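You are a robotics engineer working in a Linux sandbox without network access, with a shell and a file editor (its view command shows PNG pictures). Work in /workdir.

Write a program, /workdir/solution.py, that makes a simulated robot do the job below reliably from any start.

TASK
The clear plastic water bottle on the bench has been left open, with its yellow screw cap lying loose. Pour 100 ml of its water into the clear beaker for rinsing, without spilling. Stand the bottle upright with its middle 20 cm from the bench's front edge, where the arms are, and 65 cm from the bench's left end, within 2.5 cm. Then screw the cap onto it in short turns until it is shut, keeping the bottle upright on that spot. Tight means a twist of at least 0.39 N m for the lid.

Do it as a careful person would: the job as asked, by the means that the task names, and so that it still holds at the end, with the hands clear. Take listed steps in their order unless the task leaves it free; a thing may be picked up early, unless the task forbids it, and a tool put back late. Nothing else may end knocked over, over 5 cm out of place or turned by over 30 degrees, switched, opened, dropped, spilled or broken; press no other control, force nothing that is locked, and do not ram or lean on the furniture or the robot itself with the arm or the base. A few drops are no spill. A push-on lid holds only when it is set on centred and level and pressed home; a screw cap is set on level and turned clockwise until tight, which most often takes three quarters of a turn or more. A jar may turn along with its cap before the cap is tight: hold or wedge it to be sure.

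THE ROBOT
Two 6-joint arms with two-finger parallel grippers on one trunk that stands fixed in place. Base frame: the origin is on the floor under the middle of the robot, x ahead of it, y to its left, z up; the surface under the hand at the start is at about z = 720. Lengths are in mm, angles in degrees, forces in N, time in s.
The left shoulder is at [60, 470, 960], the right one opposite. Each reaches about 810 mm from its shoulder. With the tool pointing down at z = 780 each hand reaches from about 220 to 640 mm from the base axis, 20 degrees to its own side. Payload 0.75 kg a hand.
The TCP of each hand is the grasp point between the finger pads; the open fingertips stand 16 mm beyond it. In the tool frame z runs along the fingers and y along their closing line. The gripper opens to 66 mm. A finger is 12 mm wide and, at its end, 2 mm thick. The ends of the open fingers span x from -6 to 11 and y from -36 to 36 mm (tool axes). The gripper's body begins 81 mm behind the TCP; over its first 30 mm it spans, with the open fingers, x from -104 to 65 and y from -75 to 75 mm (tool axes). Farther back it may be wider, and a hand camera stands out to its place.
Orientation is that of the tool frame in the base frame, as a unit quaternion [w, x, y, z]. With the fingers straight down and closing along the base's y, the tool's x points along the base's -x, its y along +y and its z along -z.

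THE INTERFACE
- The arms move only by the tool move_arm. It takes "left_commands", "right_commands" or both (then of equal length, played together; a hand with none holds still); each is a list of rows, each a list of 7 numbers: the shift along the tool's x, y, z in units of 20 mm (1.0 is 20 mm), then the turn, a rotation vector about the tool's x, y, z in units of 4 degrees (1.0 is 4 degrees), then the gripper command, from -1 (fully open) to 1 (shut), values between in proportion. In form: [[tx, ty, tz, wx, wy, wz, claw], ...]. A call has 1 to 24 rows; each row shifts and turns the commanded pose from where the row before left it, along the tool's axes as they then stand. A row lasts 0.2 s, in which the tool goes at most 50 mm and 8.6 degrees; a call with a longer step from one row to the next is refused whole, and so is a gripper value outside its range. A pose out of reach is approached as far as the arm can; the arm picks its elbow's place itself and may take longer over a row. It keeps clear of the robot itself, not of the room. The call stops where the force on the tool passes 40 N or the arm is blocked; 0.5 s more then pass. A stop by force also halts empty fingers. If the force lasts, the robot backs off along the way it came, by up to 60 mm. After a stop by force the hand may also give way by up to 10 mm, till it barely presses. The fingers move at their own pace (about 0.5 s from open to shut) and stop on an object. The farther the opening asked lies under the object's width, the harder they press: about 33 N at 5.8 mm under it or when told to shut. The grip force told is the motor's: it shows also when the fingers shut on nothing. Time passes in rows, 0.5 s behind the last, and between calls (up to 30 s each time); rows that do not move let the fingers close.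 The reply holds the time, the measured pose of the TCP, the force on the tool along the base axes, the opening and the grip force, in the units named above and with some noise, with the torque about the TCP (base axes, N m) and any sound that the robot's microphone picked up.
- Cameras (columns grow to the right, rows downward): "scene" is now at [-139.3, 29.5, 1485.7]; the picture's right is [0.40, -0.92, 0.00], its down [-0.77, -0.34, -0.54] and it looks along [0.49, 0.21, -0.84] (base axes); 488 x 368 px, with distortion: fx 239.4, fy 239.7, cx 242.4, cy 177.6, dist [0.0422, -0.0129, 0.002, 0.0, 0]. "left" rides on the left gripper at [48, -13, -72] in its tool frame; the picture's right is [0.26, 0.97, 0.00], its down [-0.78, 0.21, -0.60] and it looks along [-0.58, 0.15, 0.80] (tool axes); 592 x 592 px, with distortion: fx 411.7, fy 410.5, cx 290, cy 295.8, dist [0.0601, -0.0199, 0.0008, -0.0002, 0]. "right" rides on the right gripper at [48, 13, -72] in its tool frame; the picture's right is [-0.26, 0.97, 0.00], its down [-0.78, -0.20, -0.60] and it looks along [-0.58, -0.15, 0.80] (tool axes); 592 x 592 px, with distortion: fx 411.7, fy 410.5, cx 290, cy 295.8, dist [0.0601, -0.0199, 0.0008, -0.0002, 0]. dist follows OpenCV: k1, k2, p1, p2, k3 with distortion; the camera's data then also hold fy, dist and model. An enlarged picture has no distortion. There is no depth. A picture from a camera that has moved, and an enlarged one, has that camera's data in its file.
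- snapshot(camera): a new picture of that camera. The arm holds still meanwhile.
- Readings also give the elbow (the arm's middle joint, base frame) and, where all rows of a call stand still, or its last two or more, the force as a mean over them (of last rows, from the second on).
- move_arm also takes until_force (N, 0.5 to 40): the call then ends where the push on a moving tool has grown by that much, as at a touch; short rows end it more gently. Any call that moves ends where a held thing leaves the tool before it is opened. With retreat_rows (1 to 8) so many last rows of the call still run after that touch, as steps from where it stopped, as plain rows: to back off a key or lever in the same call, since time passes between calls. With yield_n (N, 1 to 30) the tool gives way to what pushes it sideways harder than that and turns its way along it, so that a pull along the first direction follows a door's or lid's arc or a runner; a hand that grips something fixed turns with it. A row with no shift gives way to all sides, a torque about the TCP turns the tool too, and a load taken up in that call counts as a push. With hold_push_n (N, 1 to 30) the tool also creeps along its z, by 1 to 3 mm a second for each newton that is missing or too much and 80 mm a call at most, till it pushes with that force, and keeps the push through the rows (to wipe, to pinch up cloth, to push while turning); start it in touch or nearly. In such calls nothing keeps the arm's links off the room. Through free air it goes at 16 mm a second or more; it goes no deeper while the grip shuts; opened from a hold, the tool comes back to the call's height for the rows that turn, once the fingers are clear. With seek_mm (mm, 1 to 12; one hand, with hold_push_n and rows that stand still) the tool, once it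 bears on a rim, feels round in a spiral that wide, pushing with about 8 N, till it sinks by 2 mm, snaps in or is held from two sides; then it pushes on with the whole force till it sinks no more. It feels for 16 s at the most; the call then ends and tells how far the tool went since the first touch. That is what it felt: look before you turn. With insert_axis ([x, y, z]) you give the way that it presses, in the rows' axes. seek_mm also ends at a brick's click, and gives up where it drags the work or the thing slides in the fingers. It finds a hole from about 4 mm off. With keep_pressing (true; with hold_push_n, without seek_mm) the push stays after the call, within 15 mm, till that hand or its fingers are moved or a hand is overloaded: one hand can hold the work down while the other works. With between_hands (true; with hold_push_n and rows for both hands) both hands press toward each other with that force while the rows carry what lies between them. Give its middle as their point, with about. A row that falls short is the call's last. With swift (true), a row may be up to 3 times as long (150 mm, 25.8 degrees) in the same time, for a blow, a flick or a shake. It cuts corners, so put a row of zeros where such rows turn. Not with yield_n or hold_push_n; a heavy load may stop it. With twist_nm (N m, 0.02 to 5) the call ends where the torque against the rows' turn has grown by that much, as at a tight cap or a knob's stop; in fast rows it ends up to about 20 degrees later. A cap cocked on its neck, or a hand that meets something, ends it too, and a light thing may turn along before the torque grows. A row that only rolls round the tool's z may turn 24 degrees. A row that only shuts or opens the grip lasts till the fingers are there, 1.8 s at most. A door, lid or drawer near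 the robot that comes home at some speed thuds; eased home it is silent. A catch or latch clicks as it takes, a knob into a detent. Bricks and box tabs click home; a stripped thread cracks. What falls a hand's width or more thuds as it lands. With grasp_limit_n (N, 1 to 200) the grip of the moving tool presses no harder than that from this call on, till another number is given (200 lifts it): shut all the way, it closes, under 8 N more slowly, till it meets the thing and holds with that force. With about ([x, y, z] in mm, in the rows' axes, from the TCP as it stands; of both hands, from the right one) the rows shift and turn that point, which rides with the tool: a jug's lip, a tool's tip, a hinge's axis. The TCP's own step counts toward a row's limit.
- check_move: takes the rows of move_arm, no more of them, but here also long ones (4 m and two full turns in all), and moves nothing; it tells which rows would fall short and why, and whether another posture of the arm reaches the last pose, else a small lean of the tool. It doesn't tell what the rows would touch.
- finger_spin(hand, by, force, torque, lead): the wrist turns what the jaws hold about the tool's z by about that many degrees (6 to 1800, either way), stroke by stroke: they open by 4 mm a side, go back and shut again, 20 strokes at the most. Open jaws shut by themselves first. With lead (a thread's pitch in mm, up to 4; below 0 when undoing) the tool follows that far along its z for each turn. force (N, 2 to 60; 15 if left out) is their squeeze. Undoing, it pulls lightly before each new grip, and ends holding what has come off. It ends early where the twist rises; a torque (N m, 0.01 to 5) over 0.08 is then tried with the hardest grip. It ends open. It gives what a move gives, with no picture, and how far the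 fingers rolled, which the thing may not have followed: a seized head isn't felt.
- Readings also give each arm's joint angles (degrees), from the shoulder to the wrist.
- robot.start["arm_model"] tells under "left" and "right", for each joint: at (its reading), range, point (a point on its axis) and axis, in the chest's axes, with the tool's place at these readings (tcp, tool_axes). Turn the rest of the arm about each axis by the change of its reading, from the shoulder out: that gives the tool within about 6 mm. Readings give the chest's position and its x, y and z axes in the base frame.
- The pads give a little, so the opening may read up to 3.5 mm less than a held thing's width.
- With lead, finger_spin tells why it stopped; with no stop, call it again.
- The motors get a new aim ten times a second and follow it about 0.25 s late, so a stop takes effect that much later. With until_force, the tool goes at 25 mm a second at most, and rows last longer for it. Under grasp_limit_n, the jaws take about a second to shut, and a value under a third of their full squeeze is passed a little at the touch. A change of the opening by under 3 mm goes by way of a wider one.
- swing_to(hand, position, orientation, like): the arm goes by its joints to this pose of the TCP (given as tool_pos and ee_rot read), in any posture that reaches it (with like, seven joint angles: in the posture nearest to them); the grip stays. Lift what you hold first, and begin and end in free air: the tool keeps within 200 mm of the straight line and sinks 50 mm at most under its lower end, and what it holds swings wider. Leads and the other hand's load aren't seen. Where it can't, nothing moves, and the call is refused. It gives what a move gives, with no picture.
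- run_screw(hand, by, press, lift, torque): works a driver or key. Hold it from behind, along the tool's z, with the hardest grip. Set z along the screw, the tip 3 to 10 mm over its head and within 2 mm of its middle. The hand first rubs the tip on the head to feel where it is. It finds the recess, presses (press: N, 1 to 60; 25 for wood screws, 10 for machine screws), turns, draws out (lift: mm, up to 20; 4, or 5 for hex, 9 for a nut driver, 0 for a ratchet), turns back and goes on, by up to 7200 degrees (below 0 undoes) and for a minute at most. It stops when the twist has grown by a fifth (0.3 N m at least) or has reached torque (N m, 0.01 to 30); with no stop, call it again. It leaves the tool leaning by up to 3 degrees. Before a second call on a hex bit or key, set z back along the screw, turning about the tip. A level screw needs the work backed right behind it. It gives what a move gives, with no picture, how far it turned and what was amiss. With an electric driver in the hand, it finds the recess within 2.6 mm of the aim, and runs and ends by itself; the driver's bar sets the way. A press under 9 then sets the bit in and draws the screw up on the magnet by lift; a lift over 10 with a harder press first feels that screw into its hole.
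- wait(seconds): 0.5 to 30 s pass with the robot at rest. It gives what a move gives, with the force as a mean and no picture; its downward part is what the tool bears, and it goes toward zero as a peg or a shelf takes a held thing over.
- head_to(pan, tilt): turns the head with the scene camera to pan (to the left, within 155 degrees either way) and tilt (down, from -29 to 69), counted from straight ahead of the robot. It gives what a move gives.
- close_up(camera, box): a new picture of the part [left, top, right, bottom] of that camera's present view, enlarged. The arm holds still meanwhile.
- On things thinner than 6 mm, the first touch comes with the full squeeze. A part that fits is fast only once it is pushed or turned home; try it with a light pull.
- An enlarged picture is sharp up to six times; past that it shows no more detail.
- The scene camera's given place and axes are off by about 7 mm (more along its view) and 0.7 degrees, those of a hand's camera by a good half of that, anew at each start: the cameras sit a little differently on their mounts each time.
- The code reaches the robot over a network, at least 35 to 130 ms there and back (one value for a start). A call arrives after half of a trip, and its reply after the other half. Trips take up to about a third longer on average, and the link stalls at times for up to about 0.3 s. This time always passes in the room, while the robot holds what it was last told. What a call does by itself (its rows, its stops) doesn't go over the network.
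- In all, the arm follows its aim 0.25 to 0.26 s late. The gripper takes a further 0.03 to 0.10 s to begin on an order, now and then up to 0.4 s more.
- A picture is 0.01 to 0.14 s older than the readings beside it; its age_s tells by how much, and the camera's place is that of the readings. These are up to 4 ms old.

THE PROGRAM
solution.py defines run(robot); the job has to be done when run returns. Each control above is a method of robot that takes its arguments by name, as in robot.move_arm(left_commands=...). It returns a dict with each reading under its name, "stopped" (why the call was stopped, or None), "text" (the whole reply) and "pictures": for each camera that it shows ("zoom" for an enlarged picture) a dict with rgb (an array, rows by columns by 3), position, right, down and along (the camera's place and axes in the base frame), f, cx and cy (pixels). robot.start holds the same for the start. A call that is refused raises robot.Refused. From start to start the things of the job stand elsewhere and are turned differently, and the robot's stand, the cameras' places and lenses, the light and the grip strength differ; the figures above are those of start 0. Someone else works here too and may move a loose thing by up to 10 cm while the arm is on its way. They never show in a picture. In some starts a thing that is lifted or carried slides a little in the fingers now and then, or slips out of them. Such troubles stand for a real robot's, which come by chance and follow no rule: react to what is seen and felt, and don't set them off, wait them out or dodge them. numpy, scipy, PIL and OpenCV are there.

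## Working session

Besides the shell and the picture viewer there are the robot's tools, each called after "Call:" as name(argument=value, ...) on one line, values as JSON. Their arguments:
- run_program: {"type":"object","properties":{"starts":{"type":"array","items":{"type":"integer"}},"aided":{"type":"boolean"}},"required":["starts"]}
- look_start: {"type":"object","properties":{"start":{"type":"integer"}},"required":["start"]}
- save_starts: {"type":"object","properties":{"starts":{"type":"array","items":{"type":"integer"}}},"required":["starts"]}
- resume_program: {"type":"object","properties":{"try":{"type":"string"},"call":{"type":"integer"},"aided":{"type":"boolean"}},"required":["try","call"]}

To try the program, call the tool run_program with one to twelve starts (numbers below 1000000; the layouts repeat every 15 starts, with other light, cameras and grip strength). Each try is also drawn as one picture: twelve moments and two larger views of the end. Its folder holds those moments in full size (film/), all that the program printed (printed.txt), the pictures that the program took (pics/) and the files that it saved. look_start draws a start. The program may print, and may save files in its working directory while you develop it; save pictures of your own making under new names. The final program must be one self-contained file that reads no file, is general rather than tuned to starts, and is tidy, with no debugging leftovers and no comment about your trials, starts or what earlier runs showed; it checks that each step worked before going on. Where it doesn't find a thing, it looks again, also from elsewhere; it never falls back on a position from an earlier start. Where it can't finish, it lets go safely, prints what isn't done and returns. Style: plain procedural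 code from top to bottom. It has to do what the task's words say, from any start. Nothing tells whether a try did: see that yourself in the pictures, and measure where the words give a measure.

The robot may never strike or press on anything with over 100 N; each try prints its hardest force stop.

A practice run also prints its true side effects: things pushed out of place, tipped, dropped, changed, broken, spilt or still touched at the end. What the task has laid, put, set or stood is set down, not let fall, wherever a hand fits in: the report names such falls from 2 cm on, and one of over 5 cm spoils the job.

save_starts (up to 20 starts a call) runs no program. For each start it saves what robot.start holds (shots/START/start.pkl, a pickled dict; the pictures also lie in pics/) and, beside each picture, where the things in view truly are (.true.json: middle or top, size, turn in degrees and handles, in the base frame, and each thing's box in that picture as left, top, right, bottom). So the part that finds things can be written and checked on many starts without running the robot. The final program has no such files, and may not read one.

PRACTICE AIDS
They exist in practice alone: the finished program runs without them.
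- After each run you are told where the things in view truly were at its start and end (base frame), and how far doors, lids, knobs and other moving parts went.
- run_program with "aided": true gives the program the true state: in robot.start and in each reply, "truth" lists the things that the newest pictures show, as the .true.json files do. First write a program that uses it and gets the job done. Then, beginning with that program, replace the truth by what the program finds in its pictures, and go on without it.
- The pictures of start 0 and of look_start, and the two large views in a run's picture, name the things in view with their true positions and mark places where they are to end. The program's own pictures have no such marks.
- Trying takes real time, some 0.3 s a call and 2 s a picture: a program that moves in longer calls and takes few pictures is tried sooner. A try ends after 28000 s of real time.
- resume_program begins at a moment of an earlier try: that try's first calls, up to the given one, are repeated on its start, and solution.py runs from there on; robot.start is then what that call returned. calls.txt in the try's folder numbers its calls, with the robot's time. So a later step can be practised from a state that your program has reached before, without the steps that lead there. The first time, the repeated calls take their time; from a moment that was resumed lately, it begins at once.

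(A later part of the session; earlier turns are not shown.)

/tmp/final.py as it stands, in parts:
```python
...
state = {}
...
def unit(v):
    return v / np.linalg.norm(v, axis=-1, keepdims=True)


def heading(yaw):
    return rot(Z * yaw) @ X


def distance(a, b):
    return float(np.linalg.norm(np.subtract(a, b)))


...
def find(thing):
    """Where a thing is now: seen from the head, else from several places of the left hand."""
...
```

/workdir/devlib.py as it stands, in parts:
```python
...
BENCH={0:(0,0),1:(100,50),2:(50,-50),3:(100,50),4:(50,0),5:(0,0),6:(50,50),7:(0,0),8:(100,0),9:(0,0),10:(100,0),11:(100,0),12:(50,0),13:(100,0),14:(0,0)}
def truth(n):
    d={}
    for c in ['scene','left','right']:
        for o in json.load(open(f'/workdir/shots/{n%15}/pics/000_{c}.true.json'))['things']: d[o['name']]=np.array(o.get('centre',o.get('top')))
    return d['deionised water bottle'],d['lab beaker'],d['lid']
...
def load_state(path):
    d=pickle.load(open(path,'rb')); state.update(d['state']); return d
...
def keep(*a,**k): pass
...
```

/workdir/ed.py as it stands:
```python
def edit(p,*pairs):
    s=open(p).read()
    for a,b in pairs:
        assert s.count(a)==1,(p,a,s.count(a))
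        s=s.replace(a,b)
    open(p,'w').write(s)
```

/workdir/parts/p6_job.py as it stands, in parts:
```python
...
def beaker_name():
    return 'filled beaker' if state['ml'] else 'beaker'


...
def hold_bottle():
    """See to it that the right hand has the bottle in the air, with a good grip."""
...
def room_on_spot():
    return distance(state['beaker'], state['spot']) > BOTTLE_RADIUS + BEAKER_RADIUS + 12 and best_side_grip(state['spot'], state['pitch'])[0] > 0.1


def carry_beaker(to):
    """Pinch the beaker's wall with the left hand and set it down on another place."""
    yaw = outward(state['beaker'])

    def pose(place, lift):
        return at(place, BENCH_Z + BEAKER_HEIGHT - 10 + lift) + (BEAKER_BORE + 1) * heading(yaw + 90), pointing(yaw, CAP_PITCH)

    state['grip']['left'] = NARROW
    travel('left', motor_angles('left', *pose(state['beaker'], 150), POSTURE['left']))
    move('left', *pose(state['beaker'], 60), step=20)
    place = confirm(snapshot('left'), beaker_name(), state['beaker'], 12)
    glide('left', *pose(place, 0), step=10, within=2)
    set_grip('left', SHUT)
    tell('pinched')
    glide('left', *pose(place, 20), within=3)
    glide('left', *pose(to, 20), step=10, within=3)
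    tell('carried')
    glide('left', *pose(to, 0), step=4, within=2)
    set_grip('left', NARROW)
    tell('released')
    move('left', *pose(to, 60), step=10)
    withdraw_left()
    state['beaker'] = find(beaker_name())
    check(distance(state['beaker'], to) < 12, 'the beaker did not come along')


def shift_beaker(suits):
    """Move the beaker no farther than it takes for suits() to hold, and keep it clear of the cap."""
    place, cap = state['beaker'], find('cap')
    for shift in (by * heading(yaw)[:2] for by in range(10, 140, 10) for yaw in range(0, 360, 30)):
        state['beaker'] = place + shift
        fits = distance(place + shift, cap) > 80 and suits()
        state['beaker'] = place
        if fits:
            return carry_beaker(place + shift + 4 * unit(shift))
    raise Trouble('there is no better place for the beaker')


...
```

Call:
run_program(starts=[0,1,2,6,8,22], aided=true)

```text
start 0: the program ran to its end; ended at 1028 s after 838 calls; force stops 0; side effects: beaker was pushed out of place; picture: runs/031_start0/film.png
truly, at the start (base frame, mm): deionised water bottle middle [360.0, -56.0, 826.0], turned -82.0 degrees; lab beaker middle [441.0, 45.0, 767.0], turned -8.0 degrees; bench top top [510.0, -320.0, 720.0], turned -90.0 degrees; lid middle [290.0, 100.0, 726.0], turned -90.0 degrees; creased connector part middle [509.0, -190.0, 736.0], turned -105.0 degrees; lot card middle [490.0, -300.0, 721.0], turned -95.0 degrees; tester switch middle [557.0, 0.0, 746.0], turned to -12.0 degrees (shut -12.0, open 12.0); sponge middle [470.0, 230.0, 735.0]; test button middle [600.0, 18.0, 776.0], slid to -0.0 (shut 0.0, open 3.0); connector part middle [504.0, -385.0, 736.0], turned -98.0 degrees; tester socket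 contacts middle [598.0, 100.0, 773.0], slid to -0.0 (shut 0.0, open 2.0)
truly, at the end (base frame, mm): deionised water bottle middle [352.0, 10.0, 826.0], turned -90.0 degrees; lab beaker middle [405.0, 100.0, 767.0], turned -5.0 degrees; bench top top [510.0, -320.0, 720.0], turned -90.0 degrees; lid middle [352.0, 10.0, 930.0], turned 47.0 degrees; lot card middle [490.0, -300.0, 721.0], turned -95.0 degrees; creased connector part middle [509.0, -190.0, 736.0], turned -105.0 degrees; connector part middle [504.0, -385.0, 736.0], turned -98.0 degrees; ioniser fan middle [570.0, 548.0, 835.0], turned to -0.0 degrees (shut 0.0, open 360.0); connector part middle [519.0, -456.0, 736.0], turned -70.0 degrees; part tray middle [650.0, -300.0, 724.0], turned -90.0 degrees; connector part middle [673.0, -277.0, 739.0], turned -93.0 degrees; connector part middle [673.0, -230.0, 739.0], turned -87.0 degrees; bench ioniser middle [570.0, 547.0, 812.0], turned -90.0 degrees; connector part middle [673.0, -324.0, 739.0], turned -82.0 degrees; tester switch middle [557.0, 0.0, 746.0], turned to -12.0 degrees (shut -12.0, open 12.0); connector part middle [673.0, -371.0, 739.0], turned -96.0 degrees
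truly, parts that move: tester switch turns from -12 (shut) to 12 (open) degrees: -12 at the start, -12 to -12 on the way, -12 at the end; test button slides from 0 (shut) to 3 (open) mm: -0 at the start, -0 to -0 on the way, -0 at the end; tester socket contacts slides from 0 (shut) to 2 (open) mm: -0 at the start, -0 to -0 on the way, -0 at the end; ioniser fan turns from 0 (shut) to 360 (open) degrees: -0 at the start, -0 to -0 on the way, -0 at the end; flux remover spray trigger turns from 0 (shut) to 20 (open) degrees: -0 at the start, -0 to -0 on the way, -0 at the end; ioniser switch turns from -12 (shut) to 12 (open) degrees: -12 at the start, -12 to -12 on the way, -12 at the end; parts scale tare button slides from 0 (shut) to 2 (open) mm: -0 at the start, -0 to -0 on the way, -0 at the end; board two forty-three socket contacts slides from 0 (shut) to 2 (open) mm: -0 at the start, -0 to -0 on the way, -0 at the end
Poured 104 ml; the bottle stands shut on its spot.

start 1: the program ran to its end; ended at 924 s after 766 calls; force stops 0; side effects: none; picture: runs/031_start1/film.png
truly, at the start (base frame, mm): deionised water bottle middle [541.0, -96.0, 826.0], turned 149.0 degrees; lab beaker middle [474.0, 165.0, 767.0], turned 125.0 degrees; bench top top [610.0, -270.0, 720.0], turned -90.0 degrees; lid middle [390.0, 150.0, 726.0], turned -90.0 degrees; connector part middle [624.0, -736.0, 761.0], turned -94.0 degrees; board two forty-two socket contacts middle [648.0, -693.0, 749.0], slid to -0.0 (shut 0.0, open 2.0); tweezers middle [582.0, -889.0, 724.0], turned -90.0 degrees; tweezer leaf middle [577.0, -882.0, 724.0], turned to -0.0 degrees (shut 0.0, open 4.0); circuit board middle [662.0, -694.0, 749.0], turned -94.0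 degrees; number two pallet middle [660.0, -720.0, 741.0], turned -94.0 degrees; number two pallet clamp middle [680.0, -740.0, 760.0], turned to -0.0 degrees (shut 0.0, open 105.0)
truly, at the end (base frame, mm): deionised water bottle middle [455.0, 62.0, 826.0], turned 160.0 degrees; lab beaker middle [474.0, 165.0, 767.0], turned 125.0 degrees; bench top top [610.0, -270.0, 720.0], turned -90.0 degrees; lid middle [455.0, 62.0, 930.0], turned 55.0 degrees; lot card middle [590.0, -250.0, 721.0], turned -95.0 degrees; part tray middle [750.0, -250.0, 724.0], turned -90.0 degrees; ioniser fan middle [670.0, 599.0, 835.0], turned to -0.0 degrees (shut 0.0, open 360.0); circuit board middle [630.0, -510.0, 723.0], turned -82.0 degrees
truly, parts that move: board two forty-two socket contacts slides from 0 (shut) to 2 (open) mm: -0 at the start, -0 to -0 on the way, -0 at the end; tweezer leaf turns from 0 (shut) to 4 (open) degrees: -0 at the start, -0 to -0 on the way, -0 at the end; number two pallet clamp turns from 0 (shut) to 105 (open) degrees: -0 at the start, -0 to -0 on the way, -0 at the end; ioniser fan turns from 0 (shut) to 360 (open) degrees: -0 at the start, -0 to -0 on the way, -0 at the end; ioniser switch turns from -12 (shut) to 12 (open) degrees: -12 at the start, -12 to -12 on the way, -12 at the end; tester socket contacts slides from 0 (shut) to 2 (open) mm: -0 at the start, -0 to -0 on the way, -0 at the end; test button slides from 0 (shut) to 3 (open) mm: -0 at the start, -0 to -0 on the way, -0 at the end; tester switch turns from -12 (shut) to 12 (open) degrees: -12 at the start, -12 to -12 on the way, -12 at the end
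tighten: the cap was cocked
Poured 104 ml; the bottle stands shut on its spot.

start 2: the program ran to its end; ended at 774 s after 597 calls; force stops 0; side effects: none; picture: runs/031_start2/film.png
truly, at the start (base frame, mm): deionised water bottle middle [374.0, -198.0, 826.0], turned 66.0 degrees; lab beaker middle [514.0, 34.0, 767.0], turned -152.0 degrees; bench top top [560.0, -370.0, 720.0], turned -90.0 degrees; lid middle [340.0, 50.0, 726.0], turned -90.0 degrees; sponge middle [520.0, 180.0, 735.0]; tester socket contacts middle [648.0, 50.0, 773.0], slid to -0.0 (shut 0.0, open 2.0); tester switch middle [607.0, -50.0, 746.0], turned to -12.0 degrees (shut -12.0, open 12.0); creased connector part middle [559.0, -240.0, 736.0], turned -105.0 degrees; test button middle [650.0, -32.0, 776.0], slid to -0.0 (shut 0.0, open 3.0); lot card middle [540.0, -350.0, 721.0], turned -95.0 degrees; continuity tester middle [670.0, 10.0, 748.0], turned -90.0 degrees
truly, at the end (base frame, mm): deionised water bottle middle [402.0, -41.0, 826.0], turned 52.0 degrees; lab beaker middle [492.0, -41.0, 767.0], turned -158.0 degrees; bench top top [560.0, -370.0, 720.0], turned -90.0 degrees; lid middle [402.0, -41.0, 930.0], turned 111.0 degrees; creased connector part middle [559.0, -240.0, 736.0], turned -105.0 degrees; lot card middle [540.0, -350.0, 721.0], turned -95.0 degrees; ioniser fan middle [620.0, 499.0, 835.0], turned to -0.0 degrees (shut 0.0, open 360.0); tester switch middle [607.0, -50.0, 746.0], turned to -12.0 degrees (shut -12.0, open 12.0); test button middle [650.0, -32.0, 776.0], slid to -0.0 (shut 0.0, open 3.0); bench ioniser middle [620.0, 497.0, 812.0], turned -90.0 degrees; part tray middle [700.0, -350.0, 724.0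], turned -90.0 degrees; connector part middle [723.0, -280.0, 739.0], turned -87.0 degrees; connector part middle [723.0, -326.0, 739.0], turned -93.0 degrees; connector part middle [723.0, -374.0, 739.0], turned -82.0 degrees; connector part middle [723.0, -420.0, 739.0], turned -96.0 degrees; parts scale tare button middle [764.0, -175.0, 739.0], slid to -0.0 (shut 0.0, open 2.0)
truly, parts that move: tester socket contacts slides from 0 (shut) to 2 (open) mm: -0 at the start, -0 to -0 on the way, -0 at the end; tester switch turns from -12 (shut) to 12 (open) degrees: -12 at the start, -12 to -12 on the way, -12 at the end; test button slides from 0 (shut) to 3 (open) mm: -0 at the start, -0 to -0 on the way, -0 at the end; ioniser fan turns from 0 (shut) to 360 (open) degrees: -0 at the start, -0 to -0 on the way, -0 at the end; ioniser switch turns from -12 (shut) to 12 (open) degrees: -12 at the start, -12 to -12 on the way, -12 at the end; board two forty-three socket contacts slides from 0 (shut) to 2 (open) mm: -0 at the start, -0 to -0 on the way, -0 at the end; parts scale tare button slides from 0 (shut) to 2 (open) mm: -0 at the start, -0 to -0 on the way, -0 at the end
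pour: the beaker is no longer where it was
stand_and_cap: the cap slipped out of the hand
Poured 102 ml; the bottle stands shut on its spot.

start 6: the program ran to its end; ended at 646 s after 548 calls; force stops 0; side effects: none; picture: runs/031_start6/film.png
truly, at the start (base frame, mm): deionised water bottle middle [469.0, -29.0, 826.0], turned -178.0 degrees; lab beaker middle [496.0, 74.0, 767.0], turned 146.0 degrees; bench top top [560.0, -270.0, 720.0], turned -90.0 degrees; lid middle [340.0, 150.0, 726.0], turned -90.0 degrees; sponge middle [520.0, 280.0, 735.0]; tester socket contacts middle [648.0, 150.0, 773.0], slid to -0.0 (shut 0.0, open 2.0); tester switch middle [607.0, 50.0, 746.0], turned to -12.0 degrees (shut -12.0, open 12.0); test button middle [650.0, 68.0, 776.0], slid to -0.0 (shut 0.0, open 3.0)
truly, at the end (base frame, mm): deionised water bottle middle [402.0, 63.0, 826.0], turned -172.0 degrees; lab beaker middle [496.0, 74.0, 767.0], turned 146.0 degrees; bench top top [560.0, -270.0, 720.0], turned -90.0 degrees; lot card middle [540.0, -250.0, 721.0], turned -95.0 degrees; connector part middle [554.0, -335.0, 736.0], turned -98.0 degrees; creased connector part middle [559.0, -140.0, 736.0], turned -105.0 degrees; ioniser fan middle [620.0, 598.0, 835.0], turned to -0.0 degrees (shut 0.0, open 360.0); lid middle [219.0, 345.0, 726.0], turned 129.0 degrees; part tray middle [700.0, -250.0, 724.0], turned -90.0 degrees; connector part middle [723.0, -321.0, 739.0], turned -96.0 degrees; circuit board middle [580.0, -510.0, 723.0], turned -82.0 degrees; bench ioniser middle [620.0, 597.0, 812.0], turned -90.0 degrees; tester switch middle [607.0, 50.0, 746.0], turned to -12.0 degrees (shut -12.0, open 12.0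); sponge middle [520.0, 280.0, 735.0]
truly, parts that move: tester socket contacts slides from 0 (shut) to 2 (open) mm: -0 at the start, -0 to -0 on the way, -0 at the end; tester switch turns from -12 (shut) to 12 (open) degrees: -12 at the start, -12 to -12 on the way, -12 at the end; test button slides from 0 (shut) to 3 (open) mm: -0 at the start, -0 to -0 on the way, -0 at the end; ioniser fan turns from 0 (shut) to 360 (open) degrees: -0 at the start, -0 to -0 on the way, -0 at the end; ioniser switch turns from -12 (shut) to 12 (open) degrees: -12 at the start, -12 to -12 on the way, -12 at the end; flux remover spray trigger turns from 0 (shut) to 20 (open) degrees: -0 at the start, -0 to -0 on the way, -0 at the end; board two forty-three socket contacts slides from 0 (shut) to 2 (open) mm: -0 at the start, -0 to -0 on the way, -0 at the end; parts scale tare button slides from 0 (shut) to 2 (open) mm: -0 at the start, -0 to -0 on the way, -0 at the end
stand_and_cap: the cap slipped out of the hand
stand_and_cap: the cap was not found
stand_and_cap: the cap was not found
stand_and_cap: the cap was not found
stand_and_cap: the cap was not found
stand_and_cap: the cap was not found
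Not done: stand the bottle on its spot and set the cap on; screw the cap tight; leave the bottle on its spot

start 8: the program ran to its end; ended at 693 s after 579 calls; force stops 0; side effects: none; picture: runs/031_start8/film.png
truly, at the start (base frame, mm): deionised water bottle middle [612.0, -98.0, 826.0], turned 11.0 degrees; lab beaker middle [477.0, 108.0, 767.0], turned 6.0 degrees; bench top top [610.0, -320.0, 720.0], turned -90.0 degrees; lid middle [390.0, 100.0, 726.0], turned -90.0 degrees; sponge middle [570.0, 230.0, 735.0]; connector part middle [624.0, -786.0, 761.0], turned -94.0 degrees; board two forty-two socket contacts middle [648.0, -743.0, 749.0], slid to -0.0 (shut 0.0, open 2.0); circuit board middle [662.0, -744.0, 749.0], turned -94.0 degrees; tweezers middle [582.0, -939.0, 724.0], turned -90.0 degrees; tweezer leaf middle [577.0, -932.0, 724.0], turned to -0.0 degrees (shut 0.0, open 4.0)
truly, at the end (base frame, mm): deionised water bottle middle [455.0, 9.0, 826.0], turned 18.0 degrees; lab beaker middle [477.0, 108.0, 767.0], turned 6.0 degrees; bench top top [610.0, -320.0, 720.0], turned -90.0 degrees; lid middle [455.0, 9.0, 930.0], turned -38.0 degrees; lot card middle [590.0, -300.0, 721.0], turned -95.0 degrees; ioniser fan middle [670.0, 549.0, 835.0], turned to -0.0 degrees (shut 0.0, open 360.0); part tray middle [750.0, -300.0, 724.0], turned -90.0 degrees; tester switch middle [657.0, 0.0, 746.0], turned to -12.0 degrees (shut -12.0, open 12.0); connector part middle [773.0, -276.0, 739.0], turned -93.0 degrees; connector part middle [773.0, -230.0, 739.0], turned -87.0 degrees
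truly, parts that move: board two forty-two socket contacts slides from 0 (shut) to 2 (open) mm: -0 at the start, -0 to -0 on the way, -0 at the end; tweezer leaf turns from 0 (shut) to 4 (open) degrees: -0 at the start, -0 to -0 on the way, -0 at the end; ioniser fan turns from 0 (shut) to 360 (open) degrees: -0 at the start, -0 to -0 on the way, -0 at the end; ioniser switch turns from -12 (shut) to 12 (open) degrees: -12 at the start, -12 to -12 on the way, -12 at the end; tester socket contacts slides from 0 (shut) to 2 (open) mm: -0 at the start, -0 to -0 on the way, -0 at the end; test button slides from 0 (shut) to 3 (open) mm: -0 at the start, -0 to -0 on the way, -0 at the end; tester switch turns from -12 (shut) to 12 (open) degrees: -12 at the start, -12 to -12 on the way, -12 at the end; parts scale tare button slides from 0 (shut) to 2 (open) mm: -0 at the start, -0 to -0 on the way, -0 at the end
tighten: injected
Poured 101 ml; the bottle stands shut on its spot.

start 22: the program ran to its end; ended at 602 s after 499 calls; force stops 0; side effects: beaker was pushed out of place; picture: runs/031_start22/film.png
truly, at the start (base frame, mm): deionised water bottle middle [400.0, -70.0, 826.0], turned -90.0 degrees; lab beaker middle [439.0, 72.0, 767.0], turned -67.0 degrees; bench top top [510.0, -320.0, 720.0], turned -90.0 degrees; lid middle [290.0, 100.0, 726.0], turned -90.0 degrees; sponge middle [470.0, 230.0, 735.0]; tester socket contacts middle [598.0, 100.0, 773.0], slid to -0.0 (shut 0.0, open 2.0); tester switch middle [557.0, 0.0, 746.0], turned to -12.0 degrees (shut -12.0, open 12.0); test button middle [600.0, 18.0, 776.0], slid to -0.0 (shut 0.0, open 3.0); continuity tester middle [620.0, 60.0, 748.0], turned -90.0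 degrees
truly, at the end (base frame, mm): deionised water bottle middle [350.0, 12.0, 826.0], turned -83.0 degrees; lab beaker middle [354.0, 145.0, 767.0], turned -64.0 degrees; bench top top [510.0, -320.0, 720.0], turned -90.0 degrees; lid middle [350.0, 12.0, 930.0], turned -33.0 degrees; lot card middle [490.0, -300.0, 721.0], turned -95.0 degrees; creased connector part middle [509.0, -190.0, 736.0], turned -105.0 degrees; ioniser fan middle [570.0, 548.0, 835.0], turned to -0.0 degrees (shut 0.0, open 360.0); part tray middle [650.0, -300.0, 724.0], turned -90.0 degrees; connector part middle [673.0, -277.0, 739.0], turned -93.0 degrees; connector part middle [673.0, -230.0, 739.0], turned -87.0 degrees; connector part middle [673.0, -324.0, 739.0], turned -82.0 degrees; connector part middle [673.0, -371.0, 739.0], turned -96.0 degrees; bench ioniser middle [570.0, 547.0, 812.0], turned -90.0 degrees; tester switch middle [557.0, 0.0, 746.0], turned to -12.0 degrees (shut -12.0, open 12.0); test button middle [600.0, 18.0, 776.0], slid to -0.0 (shut 0.0, open 3.0); parts scale tare button middle [714.0, -125.0, 739.0], slid to -0.0 (shut 0.0, open 2.0)
truly, parts that move: tester socket contacts slides from 0 (shut) to 2 (open) mm: -0 at the start, -0 to -0 on the way, -0 at the end; tester switch turns from -12 (shut) to 12 (open) degrees: -12 at the start, -12 to -12 on the way, -12 at the end; test button slides from 0 (shut) to 3 (open) mm: -0 at the start, -0 to -0 on the way, -0 at the end; ioniser fan turns from 0 (shut) to 360 (open) degrees: -0 at the start, -0 to -0 on the way, -0 at the end; flux remover spray trigger turns from 0 (shut) to 20 (open) degrees: -0 at the start, -0 to -0 on the way, -0 at the end; ioniser switch turns from -12 (shut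) to 12 (open) degrees: -12 at the start, -12 to -12 on the way, -12 at the end; board two forty-three socket contacts slides from 0 (shut) to 2 (open) mm: -0 at the start, -0 to -0 on the way, -0 at the end; parts scale tare button slides from 0 (shut) to 2 (open) mm: -0 at the start, -0 to -0 on the way, -0 at the end
Poured 98 ml; the bottle stands shut on its spot.
```

```bash
cd /workdir; cat > t77.py <<'EOF'
from devlib import *
import sys
from multiprocessing import Pool
load_state(glob.glob('runs/029_start113/poured.pkl')[0])
def one(n):
    rng=np.random.default_rng(n)
    b,k,c=(t[:2] for t in truth(n)); state['spot']=np.array([350.,10])+BENCH[n]; front=150+BENCH[n][0]; bad=[]; cnt=0
    for i in range(30):
        p=k+rng.uniform(50,100)*heading(rng.uniform(0,360))[:2]
        if distance(p,b)>80 and distance(p,c)>62 and p[0]>max(front+50,240) and p[0]<front+370:
            cnt+=1; state['beaker']=p; state['pitch']=10
            if not room_on_spot():
                for shift in (by * heading(yaw)[:2] for by in range(10, 140, 10) for yaw in range(0, 360, 30)):
                    state['beaker']=p+shift
                    if distance(p+shift,c)>80 and room_on_spot(): break
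                bad.append('%d:%d'%(distance(p,state['spot']),np.linalg.norm(shift)+4.1))
    return n,cnt,' '.join(bad)
for r in Pool(os.cpu_count()).map(one,range(15)): print(*r)
EOF
time python3 t77.py; for r in 022_start38 027_start49 028_start83 031_start2; do grep -E "survey \[|T trouble" runs/$r/notes.txt | head -2 | cut -c1-130; done
```

```text
0 21 73:14
1 23 56:34 11:74 45:44 38:44 71:14 49:34 65:24
2 27 81:14 80:14 69:24 75:14 60:24 44:44 78:14
3 26 60:34 64:24 44:44 66:24 62:34 64:24 63:24
4 25 
5 15 81:14 76:14 66:24
6 25 53:34 39:44 13:74 55:34 25:64 50:34 48:44
7 27 41:44 68:24 55:34 60:24 40:44 10:74
8 21 54:34 40:74 29:54 8:74 23:64
9 20 73:14 71:14
10 25 77:14 54:34 46:44
11 21 81:14 70:24 67:24 75:14
12 19 70:24 48:44
13 23 74:14 70:24 65:24 52:34 37:54
14 30 74:34 61:34 68:24 73:24 65:24 80:14 69:24 51:34
  90.4 survey [456.02   2.  ] -1.42
  T trouble 180.0 bottle 549,11,988 t4 y-5; beaker 506,41,767 t0 y7; lid 390,100,726 t0 y-90;
  90.8 survey [406.    10.04] 2.40
  T trouble 189.2 bottle 444,87,987 t5 y81; beaker 364,272,767 t0 y104; lid 340,100,726 t0 y-90;
  85.6 survey [455.06   6.76] 0.39
  T trouble 171.1 bottle 551,14,989 t5 y-4; beaker 447,44,767 t0 y5; lid 390,100,726 t0 y-90;
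  89.6 survey [405.83 -39.98] 1.36
  T trouble 183.7 bottle 567,-72,990 t6 y11; beaker 492,-41,767 t0 y-158; lid 340,50,726 t0 y-90;
real	0m14.238s
user	0m23.295s
sys	0m0.296s
```

```bash
cd /workdir && for r in 028_start83 027_start49 023_start38; do echo $r; grep -E "T (trouble|pinched|released|end)" runs/$r/notes.txt | sed -e 's/bottle[^;]*;//' -e 's/lid.*//' | cut -c1-130; done; ls runs/028_start83; sed -n 1,5p runs/028_start83/printed.txt
```

```text
028_start83
  T trouble 171.1  beaker 447,44,767 t0 y5; 
  T pinched 384.4  beaker 447,47,768 t0 y0; 
  T released 402.8  beaker 475,95,767 t0 y0; 
  T end 664.4  beaker 475,95,767 t0 y0; 
027_start49
  T trouble 189.2  beaker 364,272,767 t0 y104; 
  T pinched 231.1  beaker 364,273,768 t1 y103; 
  T released 248.0  beaker 336,227,767 t0 y103; 
  T trouble 399.7  beaker 336,227,767 t0 y103; 
  T pinched 730.2  beaker 336,228,768 t1 y102; 
  T released 755.3  beaker 371,271,767 t0 y103; 
  T end 1024.5  beaker 371,271,767 t0 y103; 
023_start38
  T pinched 395.2  beaker 505,42,768 t0 y4; 
  T released 410.7  beaker 530,42,767 t0 y4; 
  T trouble 527.4  beaker 530,42,767 t0 y4; 
  T end 690.8  beaker 530,42,767 t0 y4; 
calls.txt
cap.pkl
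film
film.png
log.pkl
notes.txt
pics
poured.pkl
printed.txt
seated.pkl
solution.py
stood.pkl
survey.pkl
taken.pkl
tight.pkl
tilted.pkl
views
pour: the beaker is no longer where it was
Poured 99 ml; the bottle stands shut on its spot.
```

```bash
cd /workdir && python3 - <<'EOF'
from ed import edit
edit('parts/p6_job.py',
 ('''    """Move the beaker no farther than it takes for suits() to hold, and keep it clear of the cap."""
    place, cap = state['beaker'], find('cap')
    for shift in (by * heading(yaw)[:2] for by in range(10, 140, 10) for yaw in range(0, 360, 30)):
        state['beaker'] = place + shift
        fits = distance(place + shift, cap) > 80 and suits()
        state['beaker'] = place
        if fits:
            return carry_beaker(place + shift + 4 * unit(shift))
''', '''    """Move the beaker, clear of the cap, to where suits() holds: by a little, else back to where it first stood, else farther."""
    place, cap = state['beaker'], find('cap')
    near, far = ([place + by * heading(yaw)[:2] for by in span for yaw in range(0, 360, 30)] for span in (range(10, 50, 10), range(50, 140, 10)))
    for to in (*near, state['beaker at first'], *far):
        state['beaker'] = to
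        fits = distance(to, place) > 5 and distance(to, cap) > 80 and suits()
        state['beaker'] = place
        if fits:
            return carry_beaker(to + 4 * unit(to - place))
'''),
 ("""    state['beaker'] = find(beaker_name())
    hold_bottle()
    keep('taken')
""", """    state['beaker'] = find(beaker_name())
    state.setdefault('beaker at first', state['beaker'])
    hold_bottle()
    keep('taken')
"""))
EOF
python3 final.py /tmp/final.py; ./mk.sh; rm -rf parts_031; cp -r parts parts_031
```

```text
1347 lines, longest 150
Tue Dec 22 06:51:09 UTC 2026
```

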